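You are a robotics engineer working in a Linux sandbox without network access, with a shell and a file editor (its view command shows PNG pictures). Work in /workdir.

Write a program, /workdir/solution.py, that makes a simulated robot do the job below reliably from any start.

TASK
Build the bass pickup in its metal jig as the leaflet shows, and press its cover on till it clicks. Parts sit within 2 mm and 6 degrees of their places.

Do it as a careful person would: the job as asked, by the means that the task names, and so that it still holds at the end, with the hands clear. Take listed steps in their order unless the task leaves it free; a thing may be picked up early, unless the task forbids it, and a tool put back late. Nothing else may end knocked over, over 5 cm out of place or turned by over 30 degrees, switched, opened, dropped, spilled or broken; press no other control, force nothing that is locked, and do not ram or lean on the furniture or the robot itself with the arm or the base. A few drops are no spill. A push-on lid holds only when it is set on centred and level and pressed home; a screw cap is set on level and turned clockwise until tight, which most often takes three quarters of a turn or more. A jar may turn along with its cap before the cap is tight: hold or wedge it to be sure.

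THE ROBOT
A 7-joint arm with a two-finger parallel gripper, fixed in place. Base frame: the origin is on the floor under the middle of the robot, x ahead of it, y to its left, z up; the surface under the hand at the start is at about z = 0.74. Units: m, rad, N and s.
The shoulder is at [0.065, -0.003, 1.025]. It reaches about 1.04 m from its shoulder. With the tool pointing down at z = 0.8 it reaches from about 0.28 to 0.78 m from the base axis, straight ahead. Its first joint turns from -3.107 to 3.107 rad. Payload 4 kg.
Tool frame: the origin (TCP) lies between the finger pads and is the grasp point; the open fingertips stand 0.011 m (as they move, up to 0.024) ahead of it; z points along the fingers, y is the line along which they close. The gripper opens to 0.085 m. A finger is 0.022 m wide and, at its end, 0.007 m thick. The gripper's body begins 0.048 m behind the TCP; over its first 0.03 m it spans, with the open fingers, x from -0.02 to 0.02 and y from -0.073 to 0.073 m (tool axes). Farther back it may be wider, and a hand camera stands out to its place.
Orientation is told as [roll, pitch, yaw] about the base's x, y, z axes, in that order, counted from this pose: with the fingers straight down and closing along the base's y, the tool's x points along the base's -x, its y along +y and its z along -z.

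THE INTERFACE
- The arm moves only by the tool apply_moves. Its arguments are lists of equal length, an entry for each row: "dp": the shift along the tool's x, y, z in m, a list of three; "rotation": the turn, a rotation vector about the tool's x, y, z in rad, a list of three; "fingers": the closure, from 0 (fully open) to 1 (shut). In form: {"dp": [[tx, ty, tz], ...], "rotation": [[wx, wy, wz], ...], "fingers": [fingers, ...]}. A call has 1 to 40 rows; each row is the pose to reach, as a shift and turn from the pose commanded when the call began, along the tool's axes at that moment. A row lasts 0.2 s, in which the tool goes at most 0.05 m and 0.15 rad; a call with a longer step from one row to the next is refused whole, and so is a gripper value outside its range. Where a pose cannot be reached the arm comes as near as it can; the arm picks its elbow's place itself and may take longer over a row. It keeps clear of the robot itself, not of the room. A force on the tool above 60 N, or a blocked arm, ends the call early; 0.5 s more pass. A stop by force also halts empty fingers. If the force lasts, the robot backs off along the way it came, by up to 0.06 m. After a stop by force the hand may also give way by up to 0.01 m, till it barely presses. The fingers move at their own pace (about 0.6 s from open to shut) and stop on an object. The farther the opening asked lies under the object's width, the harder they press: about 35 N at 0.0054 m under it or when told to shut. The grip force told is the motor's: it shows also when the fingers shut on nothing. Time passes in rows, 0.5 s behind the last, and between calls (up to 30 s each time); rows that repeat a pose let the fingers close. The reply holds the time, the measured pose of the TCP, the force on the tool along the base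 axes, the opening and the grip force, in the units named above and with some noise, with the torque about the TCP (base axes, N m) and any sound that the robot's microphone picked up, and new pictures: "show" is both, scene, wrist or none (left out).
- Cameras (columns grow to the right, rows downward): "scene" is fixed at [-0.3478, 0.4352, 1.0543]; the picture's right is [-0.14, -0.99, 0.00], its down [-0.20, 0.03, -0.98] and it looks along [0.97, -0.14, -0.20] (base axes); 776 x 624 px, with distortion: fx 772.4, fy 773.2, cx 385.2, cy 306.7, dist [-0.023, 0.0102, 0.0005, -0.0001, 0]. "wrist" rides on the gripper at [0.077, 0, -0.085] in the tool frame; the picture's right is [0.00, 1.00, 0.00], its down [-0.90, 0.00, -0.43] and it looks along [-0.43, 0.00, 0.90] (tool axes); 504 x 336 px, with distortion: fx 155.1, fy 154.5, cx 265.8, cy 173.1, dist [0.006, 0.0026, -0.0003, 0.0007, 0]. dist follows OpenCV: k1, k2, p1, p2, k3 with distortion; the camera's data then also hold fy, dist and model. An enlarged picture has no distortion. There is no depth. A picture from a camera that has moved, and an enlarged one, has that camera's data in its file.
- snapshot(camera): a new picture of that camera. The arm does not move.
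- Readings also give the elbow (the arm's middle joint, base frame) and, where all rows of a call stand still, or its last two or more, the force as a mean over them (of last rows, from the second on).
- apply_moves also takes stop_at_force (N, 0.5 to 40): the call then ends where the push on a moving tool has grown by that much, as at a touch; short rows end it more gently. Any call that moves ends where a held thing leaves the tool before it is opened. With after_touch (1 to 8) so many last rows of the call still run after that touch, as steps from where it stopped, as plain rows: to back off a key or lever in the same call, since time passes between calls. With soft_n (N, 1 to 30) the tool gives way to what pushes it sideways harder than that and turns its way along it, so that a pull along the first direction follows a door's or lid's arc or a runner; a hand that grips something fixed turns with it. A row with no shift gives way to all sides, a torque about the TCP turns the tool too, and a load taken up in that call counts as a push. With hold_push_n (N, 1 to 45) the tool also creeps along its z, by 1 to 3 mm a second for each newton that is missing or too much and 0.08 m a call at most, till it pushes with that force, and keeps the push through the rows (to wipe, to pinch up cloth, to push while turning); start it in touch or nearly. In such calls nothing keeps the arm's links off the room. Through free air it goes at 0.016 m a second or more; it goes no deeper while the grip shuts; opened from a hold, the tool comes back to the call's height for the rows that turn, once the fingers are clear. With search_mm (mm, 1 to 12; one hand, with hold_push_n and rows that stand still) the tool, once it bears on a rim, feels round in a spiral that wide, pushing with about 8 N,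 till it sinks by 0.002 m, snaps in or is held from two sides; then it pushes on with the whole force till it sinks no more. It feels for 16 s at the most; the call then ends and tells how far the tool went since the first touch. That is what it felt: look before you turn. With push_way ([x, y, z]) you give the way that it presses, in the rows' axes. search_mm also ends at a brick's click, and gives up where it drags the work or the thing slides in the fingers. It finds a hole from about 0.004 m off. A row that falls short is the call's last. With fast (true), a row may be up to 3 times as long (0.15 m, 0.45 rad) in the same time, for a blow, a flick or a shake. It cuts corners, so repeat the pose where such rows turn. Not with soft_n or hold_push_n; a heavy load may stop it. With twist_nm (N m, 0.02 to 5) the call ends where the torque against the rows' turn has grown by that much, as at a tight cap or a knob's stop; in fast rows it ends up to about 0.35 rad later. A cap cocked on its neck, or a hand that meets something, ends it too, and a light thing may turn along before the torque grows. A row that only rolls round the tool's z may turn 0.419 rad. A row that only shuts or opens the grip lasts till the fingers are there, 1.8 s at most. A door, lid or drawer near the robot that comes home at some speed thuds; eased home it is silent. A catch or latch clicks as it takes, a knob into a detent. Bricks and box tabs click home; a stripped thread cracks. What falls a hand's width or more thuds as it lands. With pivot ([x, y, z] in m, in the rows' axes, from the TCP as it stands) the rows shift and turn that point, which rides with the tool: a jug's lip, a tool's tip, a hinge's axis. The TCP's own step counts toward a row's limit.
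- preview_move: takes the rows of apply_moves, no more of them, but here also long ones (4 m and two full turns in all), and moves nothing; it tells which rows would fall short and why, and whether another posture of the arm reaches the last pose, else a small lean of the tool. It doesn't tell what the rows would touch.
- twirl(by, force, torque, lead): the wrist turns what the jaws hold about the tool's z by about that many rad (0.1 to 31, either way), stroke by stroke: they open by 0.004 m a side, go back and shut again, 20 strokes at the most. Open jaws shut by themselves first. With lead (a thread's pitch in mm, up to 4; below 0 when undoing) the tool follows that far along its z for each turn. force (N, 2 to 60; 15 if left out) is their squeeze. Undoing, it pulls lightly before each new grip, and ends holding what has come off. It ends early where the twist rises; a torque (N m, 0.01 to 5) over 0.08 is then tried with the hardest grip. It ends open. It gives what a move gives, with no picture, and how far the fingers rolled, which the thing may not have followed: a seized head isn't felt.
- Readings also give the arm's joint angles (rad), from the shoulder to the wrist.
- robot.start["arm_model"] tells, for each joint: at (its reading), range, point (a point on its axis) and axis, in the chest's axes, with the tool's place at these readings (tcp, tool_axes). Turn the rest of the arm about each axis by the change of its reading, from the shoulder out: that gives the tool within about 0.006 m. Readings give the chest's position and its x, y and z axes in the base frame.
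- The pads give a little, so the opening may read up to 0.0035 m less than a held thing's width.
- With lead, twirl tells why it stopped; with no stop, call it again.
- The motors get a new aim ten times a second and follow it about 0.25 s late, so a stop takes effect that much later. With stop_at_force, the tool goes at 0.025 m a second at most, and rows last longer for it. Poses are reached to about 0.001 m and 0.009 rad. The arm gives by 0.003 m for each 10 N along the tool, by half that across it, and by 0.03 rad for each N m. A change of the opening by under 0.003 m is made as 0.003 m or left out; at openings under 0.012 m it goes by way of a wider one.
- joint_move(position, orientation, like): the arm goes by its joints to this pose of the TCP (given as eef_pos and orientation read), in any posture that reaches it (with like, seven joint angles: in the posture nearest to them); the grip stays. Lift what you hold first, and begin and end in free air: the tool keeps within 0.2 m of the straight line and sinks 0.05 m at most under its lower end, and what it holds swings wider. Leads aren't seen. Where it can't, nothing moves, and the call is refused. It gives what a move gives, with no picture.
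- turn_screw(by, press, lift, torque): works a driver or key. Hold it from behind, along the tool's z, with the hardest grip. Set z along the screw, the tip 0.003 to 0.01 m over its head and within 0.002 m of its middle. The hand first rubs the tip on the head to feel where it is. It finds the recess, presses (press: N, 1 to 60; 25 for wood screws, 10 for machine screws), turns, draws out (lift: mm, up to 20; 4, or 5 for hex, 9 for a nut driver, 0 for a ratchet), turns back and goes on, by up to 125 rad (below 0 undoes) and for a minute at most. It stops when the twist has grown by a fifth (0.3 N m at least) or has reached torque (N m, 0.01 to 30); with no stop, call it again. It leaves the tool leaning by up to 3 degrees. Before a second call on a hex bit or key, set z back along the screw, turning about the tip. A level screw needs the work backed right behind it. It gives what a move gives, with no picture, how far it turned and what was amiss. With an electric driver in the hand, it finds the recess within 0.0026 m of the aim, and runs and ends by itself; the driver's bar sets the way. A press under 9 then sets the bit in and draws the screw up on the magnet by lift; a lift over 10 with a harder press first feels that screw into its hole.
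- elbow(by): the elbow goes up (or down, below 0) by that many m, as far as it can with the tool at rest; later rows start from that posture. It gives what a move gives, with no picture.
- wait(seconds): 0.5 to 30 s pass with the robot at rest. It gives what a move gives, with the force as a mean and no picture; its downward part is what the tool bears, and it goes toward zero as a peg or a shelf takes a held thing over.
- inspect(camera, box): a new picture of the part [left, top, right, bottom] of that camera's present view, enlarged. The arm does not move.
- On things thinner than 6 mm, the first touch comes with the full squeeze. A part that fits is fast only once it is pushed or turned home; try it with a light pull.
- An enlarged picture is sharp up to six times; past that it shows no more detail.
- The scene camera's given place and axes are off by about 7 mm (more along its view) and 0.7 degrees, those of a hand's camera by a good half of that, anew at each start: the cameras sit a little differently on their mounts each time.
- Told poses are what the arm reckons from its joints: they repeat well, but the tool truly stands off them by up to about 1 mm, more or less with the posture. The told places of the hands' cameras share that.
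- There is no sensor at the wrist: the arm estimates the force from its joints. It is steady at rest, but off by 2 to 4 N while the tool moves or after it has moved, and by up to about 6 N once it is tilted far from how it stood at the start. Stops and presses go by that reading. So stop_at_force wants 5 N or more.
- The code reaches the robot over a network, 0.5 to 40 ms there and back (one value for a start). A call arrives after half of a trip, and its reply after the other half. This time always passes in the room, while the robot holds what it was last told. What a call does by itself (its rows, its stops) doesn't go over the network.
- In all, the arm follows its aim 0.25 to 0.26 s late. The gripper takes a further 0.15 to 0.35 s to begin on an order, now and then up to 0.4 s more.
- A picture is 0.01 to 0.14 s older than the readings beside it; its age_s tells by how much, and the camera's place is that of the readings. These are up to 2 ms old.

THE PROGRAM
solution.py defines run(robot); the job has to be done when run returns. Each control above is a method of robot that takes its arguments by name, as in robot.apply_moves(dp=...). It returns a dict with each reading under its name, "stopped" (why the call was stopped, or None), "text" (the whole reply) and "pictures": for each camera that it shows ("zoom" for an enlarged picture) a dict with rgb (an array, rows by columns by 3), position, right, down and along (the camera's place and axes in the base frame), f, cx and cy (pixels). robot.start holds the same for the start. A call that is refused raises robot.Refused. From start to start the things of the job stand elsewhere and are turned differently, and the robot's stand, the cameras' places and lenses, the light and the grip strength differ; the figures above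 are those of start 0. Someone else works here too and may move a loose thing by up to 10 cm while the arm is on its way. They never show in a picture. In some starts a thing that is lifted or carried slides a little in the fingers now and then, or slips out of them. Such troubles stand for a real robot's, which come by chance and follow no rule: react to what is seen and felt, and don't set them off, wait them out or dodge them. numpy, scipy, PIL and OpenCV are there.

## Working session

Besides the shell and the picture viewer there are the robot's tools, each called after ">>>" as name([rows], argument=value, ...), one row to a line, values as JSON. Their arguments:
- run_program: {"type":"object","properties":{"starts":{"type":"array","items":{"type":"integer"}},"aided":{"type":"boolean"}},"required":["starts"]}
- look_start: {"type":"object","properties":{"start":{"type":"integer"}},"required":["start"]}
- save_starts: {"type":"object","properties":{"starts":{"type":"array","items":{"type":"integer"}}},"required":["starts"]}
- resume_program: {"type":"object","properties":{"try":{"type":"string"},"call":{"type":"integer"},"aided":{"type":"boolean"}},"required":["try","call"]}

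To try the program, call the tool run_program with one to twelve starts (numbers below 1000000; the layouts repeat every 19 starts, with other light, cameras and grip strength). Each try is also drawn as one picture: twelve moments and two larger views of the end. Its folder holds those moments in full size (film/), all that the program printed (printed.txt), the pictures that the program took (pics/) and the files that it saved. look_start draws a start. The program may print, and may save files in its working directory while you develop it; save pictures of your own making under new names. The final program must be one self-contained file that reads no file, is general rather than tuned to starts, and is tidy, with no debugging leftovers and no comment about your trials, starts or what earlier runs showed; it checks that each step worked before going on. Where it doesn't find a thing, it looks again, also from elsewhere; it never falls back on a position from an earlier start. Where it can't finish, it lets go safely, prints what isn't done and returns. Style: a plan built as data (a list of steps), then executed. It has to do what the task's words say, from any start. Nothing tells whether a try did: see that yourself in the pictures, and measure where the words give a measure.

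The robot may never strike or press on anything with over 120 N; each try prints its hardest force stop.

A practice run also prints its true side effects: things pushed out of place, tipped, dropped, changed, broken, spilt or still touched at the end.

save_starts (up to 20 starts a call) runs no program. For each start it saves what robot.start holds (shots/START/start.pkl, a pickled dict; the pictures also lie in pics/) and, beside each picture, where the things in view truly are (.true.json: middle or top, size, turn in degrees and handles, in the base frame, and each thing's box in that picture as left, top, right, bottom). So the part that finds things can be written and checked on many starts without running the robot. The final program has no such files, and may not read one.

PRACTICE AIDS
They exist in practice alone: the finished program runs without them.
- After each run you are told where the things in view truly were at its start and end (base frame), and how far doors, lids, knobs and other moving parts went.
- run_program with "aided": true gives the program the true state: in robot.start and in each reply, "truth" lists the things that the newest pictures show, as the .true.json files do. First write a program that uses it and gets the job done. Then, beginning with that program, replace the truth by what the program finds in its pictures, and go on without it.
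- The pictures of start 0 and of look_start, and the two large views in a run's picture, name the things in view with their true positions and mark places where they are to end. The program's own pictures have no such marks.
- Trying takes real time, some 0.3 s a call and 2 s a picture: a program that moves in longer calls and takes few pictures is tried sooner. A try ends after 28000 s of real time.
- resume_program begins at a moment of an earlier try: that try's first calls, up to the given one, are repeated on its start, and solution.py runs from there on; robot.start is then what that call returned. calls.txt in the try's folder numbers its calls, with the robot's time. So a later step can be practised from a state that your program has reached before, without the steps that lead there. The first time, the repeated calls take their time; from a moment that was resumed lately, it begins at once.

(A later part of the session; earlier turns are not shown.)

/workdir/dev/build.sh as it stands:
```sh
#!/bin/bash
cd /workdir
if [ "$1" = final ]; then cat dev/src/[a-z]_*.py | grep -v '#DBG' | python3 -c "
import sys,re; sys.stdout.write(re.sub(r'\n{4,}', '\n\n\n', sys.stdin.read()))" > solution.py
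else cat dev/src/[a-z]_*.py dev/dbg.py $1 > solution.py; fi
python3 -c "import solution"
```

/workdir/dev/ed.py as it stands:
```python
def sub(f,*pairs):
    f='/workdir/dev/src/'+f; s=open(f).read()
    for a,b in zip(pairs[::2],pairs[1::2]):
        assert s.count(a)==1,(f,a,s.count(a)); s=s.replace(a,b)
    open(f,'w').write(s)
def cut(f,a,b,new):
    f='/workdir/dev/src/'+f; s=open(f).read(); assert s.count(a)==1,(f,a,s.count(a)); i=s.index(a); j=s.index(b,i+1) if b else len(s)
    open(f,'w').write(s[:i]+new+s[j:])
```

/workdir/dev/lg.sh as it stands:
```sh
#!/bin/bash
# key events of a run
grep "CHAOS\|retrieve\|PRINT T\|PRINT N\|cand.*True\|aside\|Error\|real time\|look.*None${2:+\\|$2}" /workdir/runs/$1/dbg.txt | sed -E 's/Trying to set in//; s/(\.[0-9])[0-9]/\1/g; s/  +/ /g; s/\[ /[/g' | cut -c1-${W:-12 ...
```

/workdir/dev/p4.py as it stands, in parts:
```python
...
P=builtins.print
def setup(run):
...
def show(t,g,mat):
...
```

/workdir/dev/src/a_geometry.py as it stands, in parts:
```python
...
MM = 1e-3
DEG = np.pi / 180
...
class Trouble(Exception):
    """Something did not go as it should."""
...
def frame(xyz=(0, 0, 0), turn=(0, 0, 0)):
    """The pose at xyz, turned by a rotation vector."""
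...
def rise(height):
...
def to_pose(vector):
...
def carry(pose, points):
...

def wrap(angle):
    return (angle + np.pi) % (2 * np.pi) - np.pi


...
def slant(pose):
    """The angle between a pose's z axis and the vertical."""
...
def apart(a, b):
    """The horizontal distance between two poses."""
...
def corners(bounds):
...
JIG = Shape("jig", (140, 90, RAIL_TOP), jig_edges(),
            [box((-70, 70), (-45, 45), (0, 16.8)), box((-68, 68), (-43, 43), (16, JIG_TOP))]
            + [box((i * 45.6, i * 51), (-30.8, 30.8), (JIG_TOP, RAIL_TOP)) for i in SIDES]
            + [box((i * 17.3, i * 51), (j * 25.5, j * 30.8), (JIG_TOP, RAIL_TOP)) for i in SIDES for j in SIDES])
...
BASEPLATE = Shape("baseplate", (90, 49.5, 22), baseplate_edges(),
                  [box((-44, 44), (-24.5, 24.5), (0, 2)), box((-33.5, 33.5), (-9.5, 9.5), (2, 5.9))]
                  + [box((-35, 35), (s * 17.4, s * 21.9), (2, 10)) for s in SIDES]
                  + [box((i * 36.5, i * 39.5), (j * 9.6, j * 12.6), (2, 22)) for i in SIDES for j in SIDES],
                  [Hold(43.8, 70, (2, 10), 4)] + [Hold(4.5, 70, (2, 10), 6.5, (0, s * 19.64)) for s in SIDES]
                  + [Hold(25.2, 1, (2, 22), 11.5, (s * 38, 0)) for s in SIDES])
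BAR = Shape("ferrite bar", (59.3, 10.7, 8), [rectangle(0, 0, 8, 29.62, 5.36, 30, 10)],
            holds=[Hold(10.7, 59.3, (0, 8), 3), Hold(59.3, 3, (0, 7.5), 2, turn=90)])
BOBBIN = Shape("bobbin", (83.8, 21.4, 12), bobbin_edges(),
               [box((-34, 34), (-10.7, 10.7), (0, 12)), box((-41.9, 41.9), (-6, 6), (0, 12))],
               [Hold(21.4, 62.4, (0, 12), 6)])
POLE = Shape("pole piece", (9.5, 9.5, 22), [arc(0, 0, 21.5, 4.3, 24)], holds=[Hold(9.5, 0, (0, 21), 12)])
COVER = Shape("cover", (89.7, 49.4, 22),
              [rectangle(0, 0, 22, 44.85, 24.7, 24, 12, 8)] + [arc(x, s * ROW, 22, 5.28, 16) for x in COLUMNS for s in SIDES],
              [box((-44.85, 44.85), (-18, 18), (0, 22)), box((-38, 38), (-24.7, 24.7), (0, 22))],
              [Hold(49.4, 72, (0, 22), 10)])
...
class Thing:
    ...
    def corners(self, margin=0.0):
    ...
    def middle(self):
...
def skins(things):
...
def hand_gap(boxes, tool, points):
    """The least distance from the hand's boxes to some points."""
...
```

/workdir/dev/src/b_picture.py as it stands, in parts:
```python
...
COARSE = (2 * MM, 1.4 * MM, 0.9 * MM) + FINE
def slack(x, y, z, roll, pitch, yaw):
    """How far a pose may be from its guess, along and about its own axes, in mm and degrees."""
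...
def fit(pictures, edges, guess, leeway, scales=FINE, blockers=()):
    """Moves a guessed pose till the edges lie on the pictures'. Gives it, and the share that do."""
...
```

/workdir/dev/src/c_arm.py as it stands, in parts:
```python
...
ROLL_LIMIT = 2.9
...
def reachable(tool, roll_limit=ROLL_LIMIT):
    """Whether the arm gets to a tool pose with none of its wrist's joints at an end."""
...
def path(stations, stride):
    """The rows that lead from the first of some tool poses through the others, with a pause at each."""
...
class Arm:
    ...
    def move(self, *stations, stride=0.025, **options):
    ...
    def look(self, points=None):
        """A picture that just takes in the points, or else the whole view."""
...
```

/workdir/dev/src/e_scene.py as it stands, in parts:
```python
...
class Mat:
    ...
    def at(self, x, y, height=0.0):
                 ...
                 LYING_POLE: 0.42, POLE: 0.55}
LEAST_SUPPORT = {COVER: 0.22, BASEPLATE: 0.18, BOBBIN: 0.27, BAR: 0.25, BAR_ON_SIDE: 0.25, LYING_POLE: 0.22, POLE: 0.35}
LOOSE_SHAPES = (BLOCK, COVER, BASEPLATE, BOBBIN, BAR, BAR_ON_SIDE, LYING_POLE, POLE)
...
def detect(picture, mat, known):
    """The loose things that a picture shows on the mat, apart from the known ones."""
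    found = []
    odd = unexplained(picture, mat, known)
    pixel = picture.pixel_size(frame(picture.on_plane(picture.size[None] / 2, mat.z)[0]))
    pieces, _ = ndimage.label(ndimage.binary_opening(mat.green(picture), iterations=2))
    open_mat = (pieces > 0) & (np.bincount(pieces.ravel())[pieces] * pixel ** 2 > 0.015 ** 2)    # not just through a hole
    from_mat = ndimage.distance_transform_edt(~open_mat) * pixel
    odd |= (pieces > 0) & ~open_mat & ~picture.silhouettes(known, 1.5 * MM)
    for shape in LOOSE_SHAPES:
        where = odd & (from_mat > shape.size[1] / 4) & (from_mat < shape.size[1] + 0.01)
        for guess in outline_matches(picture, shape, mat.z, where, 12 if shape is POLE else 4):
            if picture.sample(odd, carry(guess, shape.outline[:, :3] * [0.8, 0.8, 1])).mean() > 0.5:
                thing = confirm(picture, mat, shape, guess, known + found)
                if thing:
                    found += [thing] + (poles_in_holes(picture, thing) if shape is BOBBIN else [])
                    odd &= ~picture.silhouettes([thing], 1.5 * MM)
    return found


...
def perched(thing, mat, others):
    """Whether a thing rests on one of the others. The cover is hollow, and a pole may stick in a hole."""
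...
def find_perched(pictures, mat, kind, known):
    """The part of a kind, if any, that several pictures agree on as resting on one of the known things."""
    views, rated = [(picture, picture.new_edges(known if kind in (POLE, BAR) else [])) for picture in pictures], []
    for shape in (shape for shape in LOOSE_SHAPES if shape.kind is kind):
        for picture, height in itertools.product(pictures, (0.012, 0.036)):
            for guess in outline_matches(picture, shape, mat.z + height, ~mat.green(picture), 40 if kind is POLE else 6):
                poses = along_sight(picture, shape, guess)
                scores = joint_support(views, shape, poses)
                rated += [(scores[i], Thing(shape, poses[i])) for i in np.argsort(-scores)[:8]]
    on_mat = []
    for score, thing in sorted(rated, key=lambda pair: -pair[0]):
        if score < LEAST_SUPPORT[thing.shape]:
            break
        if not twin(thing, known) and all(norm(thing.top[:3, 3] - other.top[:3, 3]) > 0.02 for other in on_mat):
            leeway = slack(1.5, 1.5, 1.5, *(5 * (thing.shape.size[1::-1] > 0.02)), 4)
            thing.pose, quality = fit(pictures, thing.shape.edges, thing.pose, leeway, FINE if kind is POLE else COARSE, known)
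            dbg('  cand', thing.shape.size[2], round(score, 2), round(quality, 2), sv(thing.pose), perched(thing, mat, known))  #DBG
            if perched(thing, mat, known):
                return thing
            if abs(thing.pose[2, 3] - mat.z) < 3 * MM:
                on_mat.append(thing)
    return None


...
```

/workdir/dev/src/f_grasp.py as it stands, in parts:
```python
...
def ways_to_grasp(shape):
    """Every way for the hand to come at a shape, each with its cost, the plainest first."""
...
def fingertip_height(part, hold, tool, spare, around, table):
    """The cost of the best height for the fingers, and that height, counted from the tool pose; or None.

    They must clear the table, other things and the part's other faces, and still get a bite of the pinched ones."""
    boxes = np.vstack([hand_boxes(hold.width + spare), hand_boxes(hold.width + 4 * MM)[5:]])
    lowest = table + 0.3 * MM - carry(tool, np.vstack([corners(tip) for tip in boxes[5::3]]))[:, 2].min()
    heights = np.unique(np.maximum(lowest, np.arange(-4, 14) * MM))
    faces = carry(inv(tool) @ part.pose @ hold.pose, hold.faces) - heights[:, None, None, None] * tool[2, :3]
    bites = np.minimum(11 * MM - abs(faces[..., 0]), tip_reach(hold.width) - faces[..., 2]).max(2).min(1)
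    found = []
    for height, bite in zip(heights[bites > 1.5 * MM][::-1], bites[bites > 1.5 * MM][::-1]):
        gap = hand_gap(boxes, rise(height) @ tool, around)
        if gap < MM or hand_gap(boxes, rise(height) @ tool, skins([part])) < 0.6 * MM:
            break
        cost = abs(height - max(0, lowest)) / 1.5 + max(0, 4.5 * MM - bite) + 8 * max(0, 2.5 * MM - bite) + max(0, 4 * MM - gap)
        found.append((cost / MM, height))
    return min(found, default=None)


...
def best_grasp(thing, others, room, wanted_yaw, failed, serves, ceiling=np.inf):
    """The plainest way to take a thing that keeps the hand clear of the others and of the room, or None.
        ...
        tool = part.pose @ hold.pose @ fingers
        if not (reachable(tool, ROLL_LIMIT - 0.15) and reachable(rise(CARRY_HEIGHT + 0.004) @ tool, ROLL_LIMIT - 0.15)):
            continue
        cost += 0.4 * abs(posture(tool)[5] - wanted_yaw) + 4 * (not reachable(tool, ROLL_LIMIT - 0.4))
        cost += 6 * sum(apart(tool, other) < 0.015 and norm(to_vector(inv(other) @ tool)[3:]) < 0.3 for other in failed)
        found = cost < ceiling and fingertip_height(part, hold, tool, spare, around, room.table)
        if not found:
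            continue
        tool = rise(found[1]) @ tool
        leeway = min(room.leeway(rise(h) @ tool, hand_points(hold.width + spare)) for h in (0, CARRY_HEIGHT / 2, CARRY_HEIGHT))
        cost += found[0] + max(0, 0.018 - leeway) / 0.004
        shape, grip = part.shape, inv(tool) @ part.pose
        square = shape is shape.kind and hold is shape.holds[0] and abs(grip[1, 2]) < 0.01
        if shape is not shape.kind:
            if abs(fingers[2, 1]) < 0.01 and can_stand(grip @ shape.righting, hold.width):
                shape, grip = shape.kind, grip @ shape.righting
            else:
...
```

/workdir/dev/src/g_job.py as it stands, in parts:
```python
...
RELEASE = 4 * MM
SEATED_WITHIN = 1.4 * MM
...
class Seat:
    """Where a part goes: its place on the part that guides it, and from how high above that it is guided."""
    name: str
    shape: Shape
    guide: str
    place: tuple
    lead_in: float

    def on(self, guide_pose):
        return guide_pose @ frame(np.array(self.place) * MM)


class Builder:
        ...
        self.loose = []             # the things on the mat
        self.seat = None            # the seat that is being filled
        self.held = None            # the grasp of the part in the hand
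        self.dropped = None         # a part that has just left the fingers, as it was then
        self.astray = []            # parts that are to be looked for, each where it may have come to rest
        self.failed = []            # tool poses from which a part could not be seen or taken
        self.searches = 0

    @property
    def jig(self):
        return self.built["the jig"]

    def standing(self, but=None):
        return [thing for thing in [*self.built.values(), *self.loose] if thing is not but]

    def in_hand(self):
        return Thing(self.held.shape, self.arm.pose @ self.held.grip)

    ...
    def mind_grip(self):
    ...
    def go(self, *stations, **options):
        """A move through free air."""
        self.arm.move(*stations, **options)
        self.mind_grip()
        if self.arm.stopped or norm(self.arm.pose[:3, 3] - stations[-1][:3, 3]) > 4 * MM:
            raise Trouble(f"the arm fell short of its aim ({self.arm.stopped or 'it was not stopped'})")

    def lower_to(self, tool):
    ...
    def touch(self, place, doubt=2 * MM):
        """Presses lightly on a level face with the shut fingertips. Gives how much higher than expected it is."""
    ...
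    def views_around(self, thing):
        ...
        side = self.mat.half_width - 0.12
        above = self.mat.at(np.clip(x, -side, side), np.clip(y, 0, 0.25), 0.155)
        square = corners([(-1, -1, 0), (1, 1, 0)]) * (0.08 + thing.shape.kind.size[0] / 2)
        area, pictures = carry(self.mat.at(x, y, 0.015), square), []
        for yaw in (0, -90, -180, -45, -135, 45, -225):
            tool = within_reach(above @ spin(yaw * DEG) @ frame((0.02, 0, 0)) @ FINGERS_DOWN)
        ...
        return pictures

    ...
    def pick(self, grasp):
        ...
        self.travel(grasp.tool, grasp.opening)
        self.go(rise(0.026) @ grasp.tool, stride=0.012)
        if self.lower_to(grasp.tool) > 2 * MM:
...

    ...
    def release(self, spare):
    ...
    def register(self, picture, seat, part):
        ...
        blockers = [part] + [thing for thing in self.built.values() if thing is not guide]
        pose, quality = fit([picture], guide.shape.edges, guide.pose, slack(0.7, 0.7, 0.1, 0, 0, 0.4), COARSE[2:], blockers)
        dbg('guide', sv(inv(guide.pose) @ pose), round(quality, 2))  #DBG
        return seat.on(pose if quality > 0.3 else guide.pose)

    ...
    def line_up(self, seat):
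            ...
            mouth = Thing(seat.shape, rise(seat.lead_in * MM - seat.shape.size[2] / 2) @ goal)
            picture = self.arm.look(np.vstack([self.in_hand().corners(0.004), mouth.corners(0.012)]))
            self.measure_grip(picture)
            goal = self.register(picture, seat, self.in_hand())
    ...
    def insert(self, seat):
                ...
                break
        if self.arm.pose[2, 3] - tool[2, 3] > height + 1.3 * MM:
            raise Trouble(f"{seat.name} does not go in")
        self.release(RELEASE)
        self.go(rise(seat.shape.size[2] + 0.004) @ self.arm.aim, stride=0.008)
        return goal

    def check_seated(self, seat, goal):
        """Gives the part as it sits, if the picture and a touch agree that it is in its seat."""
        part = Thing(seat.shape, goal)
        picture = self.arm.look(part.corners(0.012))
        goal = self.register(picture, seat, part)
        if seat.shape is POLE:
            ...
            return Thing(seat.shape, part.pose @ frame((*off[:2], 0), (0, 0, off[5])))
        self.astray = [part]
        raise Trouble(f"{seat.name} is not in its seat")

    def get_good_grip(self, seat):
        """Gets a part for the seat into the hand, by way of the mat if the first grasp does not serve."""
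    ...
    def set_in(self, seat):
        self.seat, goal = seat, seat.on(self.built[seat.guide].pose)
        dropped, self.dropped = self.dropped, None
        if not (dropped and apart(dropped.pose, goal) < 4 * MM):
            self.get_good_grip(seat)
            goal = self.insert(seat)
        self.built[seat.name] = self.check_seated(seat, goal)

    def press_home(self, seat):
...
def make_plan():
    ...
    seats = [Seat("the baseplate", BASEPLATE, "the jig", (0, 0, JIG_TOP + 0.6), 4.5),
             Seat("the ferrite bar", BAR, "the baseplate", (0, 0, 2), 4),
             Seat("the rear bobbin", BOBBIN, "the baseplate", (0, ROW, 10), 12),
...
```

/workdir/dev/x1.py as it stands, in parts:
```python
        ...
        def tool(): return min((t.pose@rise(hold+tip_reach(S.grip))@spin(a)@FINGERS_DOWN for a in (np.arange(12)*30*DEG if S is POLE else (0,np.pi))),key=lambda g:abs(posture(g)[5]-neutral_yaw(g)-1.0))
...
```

```bash
cd /workdir; python3 - <<'E'
import sys; sys.path.insert(0,'dev')
from ed import *
sub('e_scene.py',"            if perched(thing, mat, known):\n","            if quality > (0.35 if kind is POLE else 0.5) and perched(thing, mat, known):\n")
sub('f_grasp.py',"""        cost = abs(height - max(0, lowest)) / 1.5 + max(0, 4.5 * MM - bite) + 8 * max(0, 2.5 * MM - bite) + max(0, 4 * MM - gap)
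""","""        bite -= doubt
        cost = abs(height - max(0, lowest)) / 1.5 + max(0, 4.5 * MM - bite) + 8 * max(0, 2.5 * MM - bite) + max(0, 4 * MM - gap)
""","""    found = []
    for height, bite""","""    found, doubt = [], 2 * MM if part.middle[2] > table + 5 * MM else 0    # a perched part's height is less sure
    for height, bite""")
sub('a_geometry.py',"""def wrap(angle):""",'''def carry_edges(pose, edges):
    return np.c_[carry(pose, edges[:, :3]), edges[:, 3:] @ pose[:3, :3].T]


def wrap(angle):''')
sub('g_job.py',"""        self.arm.move(*stations, **options)
        self.mind_grip()
        if self.arm.stopped or norm(self.arm.pose[:3, 3] - stations[-1][:3, 3]) > 4 * MM:
            raise Trouble(f"the arm fell short of its aim ({self.arm.stopped or 'it was not stopped'})")
""","""        for route in (stations, stations[-1:]):
            self.arm.move(*route, **options)
            self.mind_grip()
            miss = norm(self.arm.pose[:3, 3] - stations[-1][:3, 3])
            if self.arm.stopped or miss > 0.015:
                break
            if miss < 4 * MM:
                return
        raise Trouble(f"the arm fell short of its aim ({self.arm.stopped or 'it was not stopped'})")
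""",
"""        pose, quality = fit([picture], guide.shape.edges, guide.pose, slack(0.7, 0.7, 0.1, 0, 0, 0.4), COARSE[2:], blockers)
""","""        edges = guide.shape.edges
        if guide.shape is BASEPLATE:
            edges = np.vstack([edges, carry_edges(inv(guide.pose) @ self.jig.pose, JIG.edges)])
        pose, quality = fit([picture], edges, guide.pose, slack(0.7, 0.7, 0.1, 0, 0, 0.4), COARSE[2:], blockers)
""",
"""            picture = self.arm.look(np.vstack([self.in_hand().corners(0.004), mouth.corners(0.012)]))
""","""            picture = self.arm.look(np.vstack([self.in_hand().corners(0.004), mouth.corners(seat.surround)]))
""",
"""        picture = self.arm.look(part.corners(0.012))
""","""        self.dropped, self.astray = None, [part]
        picture = self.arm.look(part.corners(seat.surround))
""",
"""        self.astray = [part]
        raise Trouble(f"{seat.name} is not in its seat")""","""        raise Trouble(f"{seat.name} is not in its seat")""",
"""    lead_in: float

""","""    lead_in: float
    surround: float = 0.012     # how much of the guide its pictures must take in around it

""",
"""(0, 0, 2), 4),""","""(0, 0, 2), 4, surround=0.024),""",
"""        if self.arm.pose[2, 3] - tool[2, 3] > height + 1.3 * MM:
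            raise Trouble(f"{seat.name} does not go in")
        self.release(RELEASE)
        self.go(rise(seat.shape.size[2] + 0.004) @ self.arm.aim, stride=0.008)
        return goal
""","""        if self.arm.pose[2, 3] - tool[2, 3] > height + 1.3 * MM or apart(self.arm.pose, tool) > 3 * MM:
            raise Trouble(f"{seat.name} does not go in")
        self.dropped = Thing(seat.shape, goal)
        self.release(RELEASE)
        self.go(rise(seat.shape.size[2] + 0.004) @ self.arm.aim, stride=0.008)
""",
"""        dropped, self.dropped = self.dropped, None
        if not (dropped and apart(dropped.pose, goal) < 4 * MM):
            self.get_good_grip(seat)
            goal = self.insert(seat)
        self.built[seat.name] = self.check_seated(seat, goal)
""","""        if not (self.dropped and apart(self.dropped.pose, goal) < 4 * MM):
            self.dropped = None
            self.get_good_grip(seat)
            self.insert(seat)
        self.built[seat.name] = self.check_seated(seat)
""",
"""    def check_seated(self, seat, goal):""","""    def check_seated(self, seat):""",
"""        part = Thing(seat.shape, goal)
        self.dropped, self.astray""","""        part = Thing(seat.shape, seat.on(self.built[seat.guide].pose))
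        self.dropped, self.astray""",
)
E
grep -n "part.pose @ frame((\*off" -B12 -A3 dev/src/g_job.py; cat dev/r3.py | head -30
```

```text
405-        picture = self.arm.look(part.corners(seat.surround))
406-        goal = self.register(picture, seat, part)
407-        if seat.shape is POLE:
408-            pose, quality = pole_fit(picture, goal, slack(0.3, 0.3, 1, 0, 0, 0), [self.built[seat.guide]])
409-            pose = frame(pose[:3, 3] - goal[:3, 3]) @ goal
410-        else:
411-            pose, quality = fit([picture], seat.shape.edges, goal, slack(1, 1, 2, 3, 2, 2), COARSE[1:])
412-        off = to_vector(inv(goal) @ pose)
413-        dbg('seated', sv(inv(goal) @ pose), round(quality, 2))  #DBG
414-        looks_right = quality > 0.3 and norm(off[:2]) < 1.8 * MM and abs(off[2]) < 2.2 * MM and norm(off[3:]) < 2.2 * DEG
415-        if (looks_right or seat.shape is POLE) and (seat.shape in (BASEPLATE, COVER) or abs(self.touch(part.top)) < SEATED_WITHIN):
416-            self.astray.clear()
417:            return Thing(seat.shape, part.pose @ frame((*off[:2], 0), (0, 0, off[5])))
418-        raise Trouble(f"{seat.name} is not in its seat")
419-
420-    def get_good_grip(self, seat):
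# all perched candidates in all triples, with truth
from r1 import *
import solution as S
def triples(run):
    D,pic,mat,jig,over=load2(run); L=D['log']; i=0; dz=.0006*(run<'021'); mat.z+=dz
    while i<len(L):
        if 'things' in L[i]:
            n=[j for j in range(i,min(i+3,len(L))) if 'things' in L[j] and L[j]['tag']==L[i]['tag']]
            yield i+1,[pic(j+1) for j in n],mat,*scene(D,n[-1]+1,dz); i=n[-1]
        i+=1
if __name__=='__main__':
  out=[]
  for run in sys.argv[1:]:
    for n,ps,mat,known,tr in triples(run):
        if sum(k.shape is BOBBIN and k.pose[2,3]>.755 for k in known)<2: continue
        T=[np.array(x['centre']) for x in tr if 'steel pole' in x['name'] and x['tilt']>60 and x['centre'][2]>.752]
        poses=np.vstack([along_sight(p,LYING_POLE,g) for p in ps for h in (.012,.036) for g in outline_matches(p,LYING_POLE,mat.z+h,~mat.green(p),40)])
        def sc(e):
            s,v=sum(p.support(poses,e) for p in ps); return s/np.maximum(v,2)
        F=np.array([sc(np.vstack([line((-10,y,7),(10,y,7),8) for y in (-3.6,3.6)])),sc(np.vstack([line((-9,y,7.5),(9,y,7.5),6) for y in (-1.8,0,1.8)])),
           sc(line((10.7,-3,7),(10.7,3,7),5)),sc(line((-10.7,-3,7),(-10.7,3,7),5))]).T
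        tot=.3*F[:,0]+.3*F[:,1]+.2*F[:,2]+.2*F[:,3]; old=F@[2/3,0,1/6,1/6]; idx=np.union1d(np.argsort(-tot)[:250],np.argsort(-old)[:250])
        for i in idx:
            t=Thing(LYING_POLE,poses[i])
            if perched(t,mat,known):
                mid=carry(t.pose,(0,0,.00475)); d=[norm(mid-c) for c in T]+[1]
                allp=min(norm(mid-x['centre']) for x in tr if 'steel pole' in x['name'])
                out.append((run,n,int(np.argmin(d)) if min(d)<.004 else -1 if allp>.016 else -2,F[i]))
        out+= [(run,n,k,np.zeros(4)) for k in range(len(T))]
  pickle.dump(out,open(f'/tmp/r3_{sys.argv[1]}.pkl','wb'))
```

```bash
cd /workdir; python3 - <<'E'
import sys; sys.path.insert(0,'dev')
from ed import *
sub('g_job.py',"""        if (looks_right or seat.shape is POLE) and (seat.shape in (BASEPLATE, COVER) or abs(self.touch(part.top)) < SEATED_WITHIN):
            self.astray.clear()
            return Thing(seat.shape, part.pose @ frame((*off[:2], 0), (0, 0, off[5])))
        raise Trouble(f"{seat.name} is not in its seat")
""","""        if not looks_right and seat.shape is not POLE:
            raise Trouble(f"{seat.name} is not seen in its seat")
        if seat.shape not in (BASEPLATE, COVER) and abs(self.touch(goal @ rise(seat.shape.size[2]))) > SEATED_WITHIN:
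            raise Trouble(f"{seat.name} is not felt in its seat")
        self.astray.clear()
        return Thing(seat.shape, part.pose @ frame((*off[:2], 0), (0, 0, off[5])))
""")
E
dev/build.sh; cat > dev/v2.py <<'E'
from p4 import *
import collections
D,pic,mat,jig,over,T,room=setup('023_start14')
L=D['log'][146]; S={s.name:s.kind for s in LOOSE_SHAPES+(JIG,)}
oth=[Thing(S[n],p) for n,f,p in L['things']]
b=Thing(COVER,to_pose(np.r_[.381,.453,.7753,np.array([7.9,-30.4,149.0])*DEG]))
P(slant(b.pose)/DEG)
around=skins(oth); around=around[norm(around-b.pose[:3,3],axis=1)<.2]; R=[]; C=collections.Counter()
for cost,hold,turn,fingers,spare in ways_to_grasp(b.shape):
    part=Thing(b.shape,b.pose@turn); tool=part.pose@hold.pose@fingers
    if not(reachable(tool,ROLL_LIMIT-.15) and reachable(rise(.056)@tool,ROLL_LIMIT-.15)): C['reach']+=1; continue
    f=fingertip_height(part,hold,tool,spare,around,room.table)
    if not f: C['tips',hold.width]+=1; continue
    C['room']+=1
P(C); g=best_grasp(b,oth,room,0,[],lambda g:True); P(show(b,g,mat))
E
python3 dev/v2.py; sed -n '/\[585\/p148\]/,/\[596/p' runs/023_start14/dbg.txt | cut -c1-150
```

```text
23.10456683132251
Counter({('tips', 0.0494): 2220, 'reach': 120})
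NONE
[585/p148]   cand 0.022 0.5 0.73 [381.06 453.01 775.38   7.95 -30.43 149.07] True
[585/p148] retrieve cover [362.81 476.3  739.76   0.     0.   -44.98] [381.06 453.01 775.38   7.95 -30.43 149.07]
[585/p148] travel [0.02 0.02 0.02 0.02 0.02]
[589/p151] travel [0.02 0.02 0.02 0.02 0.02]
[596/p157] PRINT Trying to set in the cover: no cover is where the hand can take it.
```

```bash
cd /workdir; python3 - <<'E'
import sys; sys.path.insert(0,'dev')
from ed import *
sub('a_geometry.py',"""    @property
    def top(self):""",'''    def above(self, height):
        """The shift by some height along the thing's own z axis."""
        return frame(height * self.pose[:3, 2])

    @property
    def top(self):''')
sub('f_grasp.py',"heights[:, None, None, None] * tool[2, :3]","heights[:, None, None, None] * (part.pose[:3, 2] @ tool[:3, :3])",
"""        gap = hand_gap(boxes, rise(height) @ tool, around)
        if gap < MM or hand_gap(boxes, rise(height) @ tool, skins([part])) < 0.6 * MM:""","""        gap = hand_gap(boxes, part.above(height) @ tool, around)
        if gap < MM or hand_gap(boxes, part.above(height) @ tool, skins([part])) < 0.6 * MM:""",
"tool = rise(found[1]) @ tool","tool = part.above(found[1]) @ tool")
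sub('g_job.py',"self.go(rise(0.026) @ grasp.tool, stride=0.012)","self.go(grasp.thing.above(0.026) @ grasp.tool, stride=0.012)")
E
dev/build.sh; python3 dev/v2.py;  dev/lg.sh 023_start6 | tail -32
```

```text
23.10456683132251
Counter({'room': 1708, ('tips', 0.0494): 512, 'reach': 120})
c0.2 sl23 yaw-28 w49+12 reach0.458 sq1
[114/p37] retrieve ferrite bar [433.1 334.9 791.1 0.2 -0.2 -44.8 ] [420.7 345.7 761.6 3.2 -1.4 136.1 ]
[124/p39] PRINT the ferrite bar: the ferrite bar has shifted too far in the fingers.
[128/p39] aside [393.4 228.4 739.3 0. 0. -44.8] 4.0 [0.1 -0.5 3. ]
[180/p48] CHAOS the front bobbin [-34.4 -77.2 51.3 -0.2 0.0 -40.0]
[180/p48] PRINT the front bobbin: the bobbin left the fingers.
[189/p51] retrieve bobbin [353.7 304. 790.6 -0.1 0.1 -85.0] None
[260/p64] CHAOS pole 3 of the rear bobbin [-27.5 -3.7 51.4 -0.2 0.1 -1.3]
[260/p64] PRINT pole 3 of the rear bobbin: the pole piece left the fingers.
[268/p67] retrieve pole piece [410.5 351.1 790.7 -0.1 0.2 -46.2] None
[297/p72] PRINT pole 4 of the rear bobbin: the pole piece left the fingers.
[305/p75] retrieve pole piece [385.6 327.7 790.6 -0.2 0.1 -43.8] None
[314/p76] PRINT pole 4 of the rear bobbin: the pole piece left the fingers.
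[323/p79] retrieve pole piece [408.0 349.9 791.6 -0.2 0.1 -44.1] None
[368/p88] look pole piece [152.8 368.1 739.3 0. 0. 173.6] None
[368/p88] PRINT pole 2 of the front bobbin: the camera does not get round the pole piece.
[379/p89] aside [322.5 298.9 739.3 0. 0. -89.8] 0.6 [1. 0.5 3.7]
[391/p90] PRINT pole 2 of the front bobbin: the pole piece left the fingers.
[401/p93] retrieve pole piece [318.6 303. 793.0 51.4 70.6 -144.8] None
[411/p94] aside [280.2 256.3 739.3 -0. -0. -179.8] 0.9 [0.5 0.1 6. ]
[426/p95] aside [280.3 228.1 739.3 -0. -0. -179.8] 1.6 [2.5 -1.5 5.5]
[460/p100] aside [322.2 383.7 739.3 0. 0. -44.8] 1.0 [1.5 -0.5 5.3]
[474/p101] aside [279.8 397.8 739.3 -0. -0. -134.8] 1.5 [1.6 -1.4 6.5]
[519/p115] aside [209.3 326.8 739.3 0. 0. -44.8] 0.7 [2.4 0. 5.2]
[552/p120] CHAOS the cover [63.6 -102.3 51.5 -0.1 -0.1 -6.8]
[552/p120] PRINT the cover: the cover left the fingers.
[560/p123] cand 0.02 0.3 0.3 [431.0 333.2 761.3 0.3 -0.2 135.0] True
[560/p123] retrieve cover [405.5 216.9 790.8 -0.1 -0.0 -51.8 ] [431.0 333.2 761.3 0.3 -0.2 135.0]
[565/p123] PRINT the cover: the fingers did not close on the cover.
[573/p126] cand 0.02 0.3 0.4 [438.6 338.0 753.5 -16.2 -19.8 133.3] True
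[573/p126] retrieve cover [431.0 333.2 761.3 0.3 -0.2 135.0] [438.6 338.0 753.5 -16.2 -19.8 133.3]
[603/p130] PRINT The pickup is built and its cover has clicked.
[603/p130] real time 2384 cpu 841
```

```bash
cd /workdir; sed -n '/\[28[0-9]\/p7/,/\[323/p' runs/023_start6/dbg.txt | grep -v travel| sed -E 's/(\.[0-9])[0-9]/\1/g; s/  +/ /g; s/\[ /[/g' | cut -c1-130 | tail -22;  sed -n '/\[368\/p88/,/\[391/p' runs/023_start6/dbg.txt | grep -v travel| sed -E 's/(\.[0-9])[0-9]/\1/g; s/  +/ /g; s/\[ /[/g' | cut -c1-130
```

```text
[280/p70] lower 16.0 short 0.1 [-0.0 -0.1] [1. 0.4 3.4] None
[281/p70] lower 8.0 short 0.1 [-0.3 -0. ] [1. 0.7 2.1] None
[284/p71] guide [-0.3 -0.2 0. 0. -0. 0.1] 0.8
[284/p71] seated [-0.0 0.2 0.1 -0. 0. 0. ] 0.9
[287/p71] touch 0.3 [-2.2 -0.9 7.8]
[288/p71] ===== set in pole 4 of the rear bobbin
[291/p72] look pole piece [260.7 209.2 739.3 -0. -0. -84.0] [-0.2 0.4]
[291/p72] pick [-0. 0. 36.5 -0. -180. 0. ] cost 0.0 open 21 slant 0
[295/p72] shut 9.2 [0.5 0.5 2.6] [-0.4 -0.3 -0.2 0.1 0.1 0.2]
[297/p72] ! stopped in row 8: the held thing left the tool; the commanded pose is now the measured one None 
[297/p72] PRINT Trying to set in pole 4 of the rear bobbin: the pole piece left the fingers.
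[305/p75] cand 0.02 0.6 0.6 [354.1 298.6 738.5 -0. 0. 0. ] False
[305/p75] retrieve pole piece [385.6 327.7 790.6 -0.2 0.1 -43.8] None
[308/p76] look pole piece [354.1 298.5 739.3 -0. -0. 170.5] [-0.7 -0.2 ]
[308/p76] pick [0. 0. 36.5 -0. 180. -0. ] cost 0.0 open 21 slant 0
[312/p76] shut 9.2 [0.2 2.3 2.1] [-0.8 0.2 -0.0 0. 0. 0.1]
[314/p76] ! stopped in row 4: the held thing left the tool; the commanded pose is now the measured one None 
[314/p76] PRINT Trying to set in pole 4 of the rear bobbin: the pole piece left the fingers.
[323/p79] cand 0.095 0.6 0.5 [360.4 304.7 738.3 -3.1 7.1 43.7 ] False
[368/p88] look pole piece [152.8 368.1 739.3 0. 0. 173.6] None
[368/p88] PRINT Trying to set in pole 2 of the front bobbin: the camera does not get round the pole piece.
[371/p89] look pole piece [361.2 305.4 739.3 -0. 0. 45.3] [-0.8 -0.0]
[371/p89] pick [0. -0. 24.8 -0. -180. 0. ] cost 25.8 open 21 slant 0
[375/p89] shut 9.2 [-0.3 0. 2.8] [0.2 0.1 -0.0 -0.1 0.2 0.1 ]
[379/p89] aside [322.5 298.9 739.3 0. 0. -89.8] 0.6 [1. 0.5 3.7]
[385/p90] look pole piece [322.5 298.9 739.3 0. 0. -89.8] [-2.7 -0.2]
[385/p90] pick [4.5 -0. 35.2 0. -138. 0. ] cost 17.5 open 21 slant 48
[389/p90] shut 9.2 [0.6 0.2 4.3] [-0.2 -0.3 -0.4 -0.2 0.0 -0.0]
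[391/p90] ! stopped in row 12: the held thing left the tool; the commanded pose is now the measured one None 
```

```bash
cd /workdir; python3 - <<'E'
import sys; sys.path.insert(0,'dev')
from ed import *
sub('e_scene.py',"            if quality > (0.35 if kind is POLE else 0.5) and perched(thing, mat, known):\n","            if quality > LEAST_QUALITY_PERCHED[kind] and perched(thing, mat, known):\n",
"LEAST_SUPPORT = {","LEAST_QUALITY_PERCHED = {COVER: 0.6, BASEPLATE: 0.45, BOBBIN: 0.5, BAR: 0.5, POLE: 0.35}\nLEAST_SUPPORT = {")
sub('g_job.py',"""        above = self.mat.at(np.clip(x, -side, side), np.clip(y, 0, 0.25), 0.155)
""","""        vantages = [self.mat.at(np.clip(x, -side, side), np.clip(y, 0, 0.25), 0.155),
                    self.mat.at(0.5 * x, np.clip(y, 0.08, 0.18), 0.2)]
""","        for yaw in (0, -90, -180, -45, -135, 45, -225):","        for above, yaw in itertools.product(vantages, (0, -90, -180, -45, -135, 45, -225)):")
E
dev/build.sh; cp -r dev/src dev/src_024
```

```text
(no output)
```

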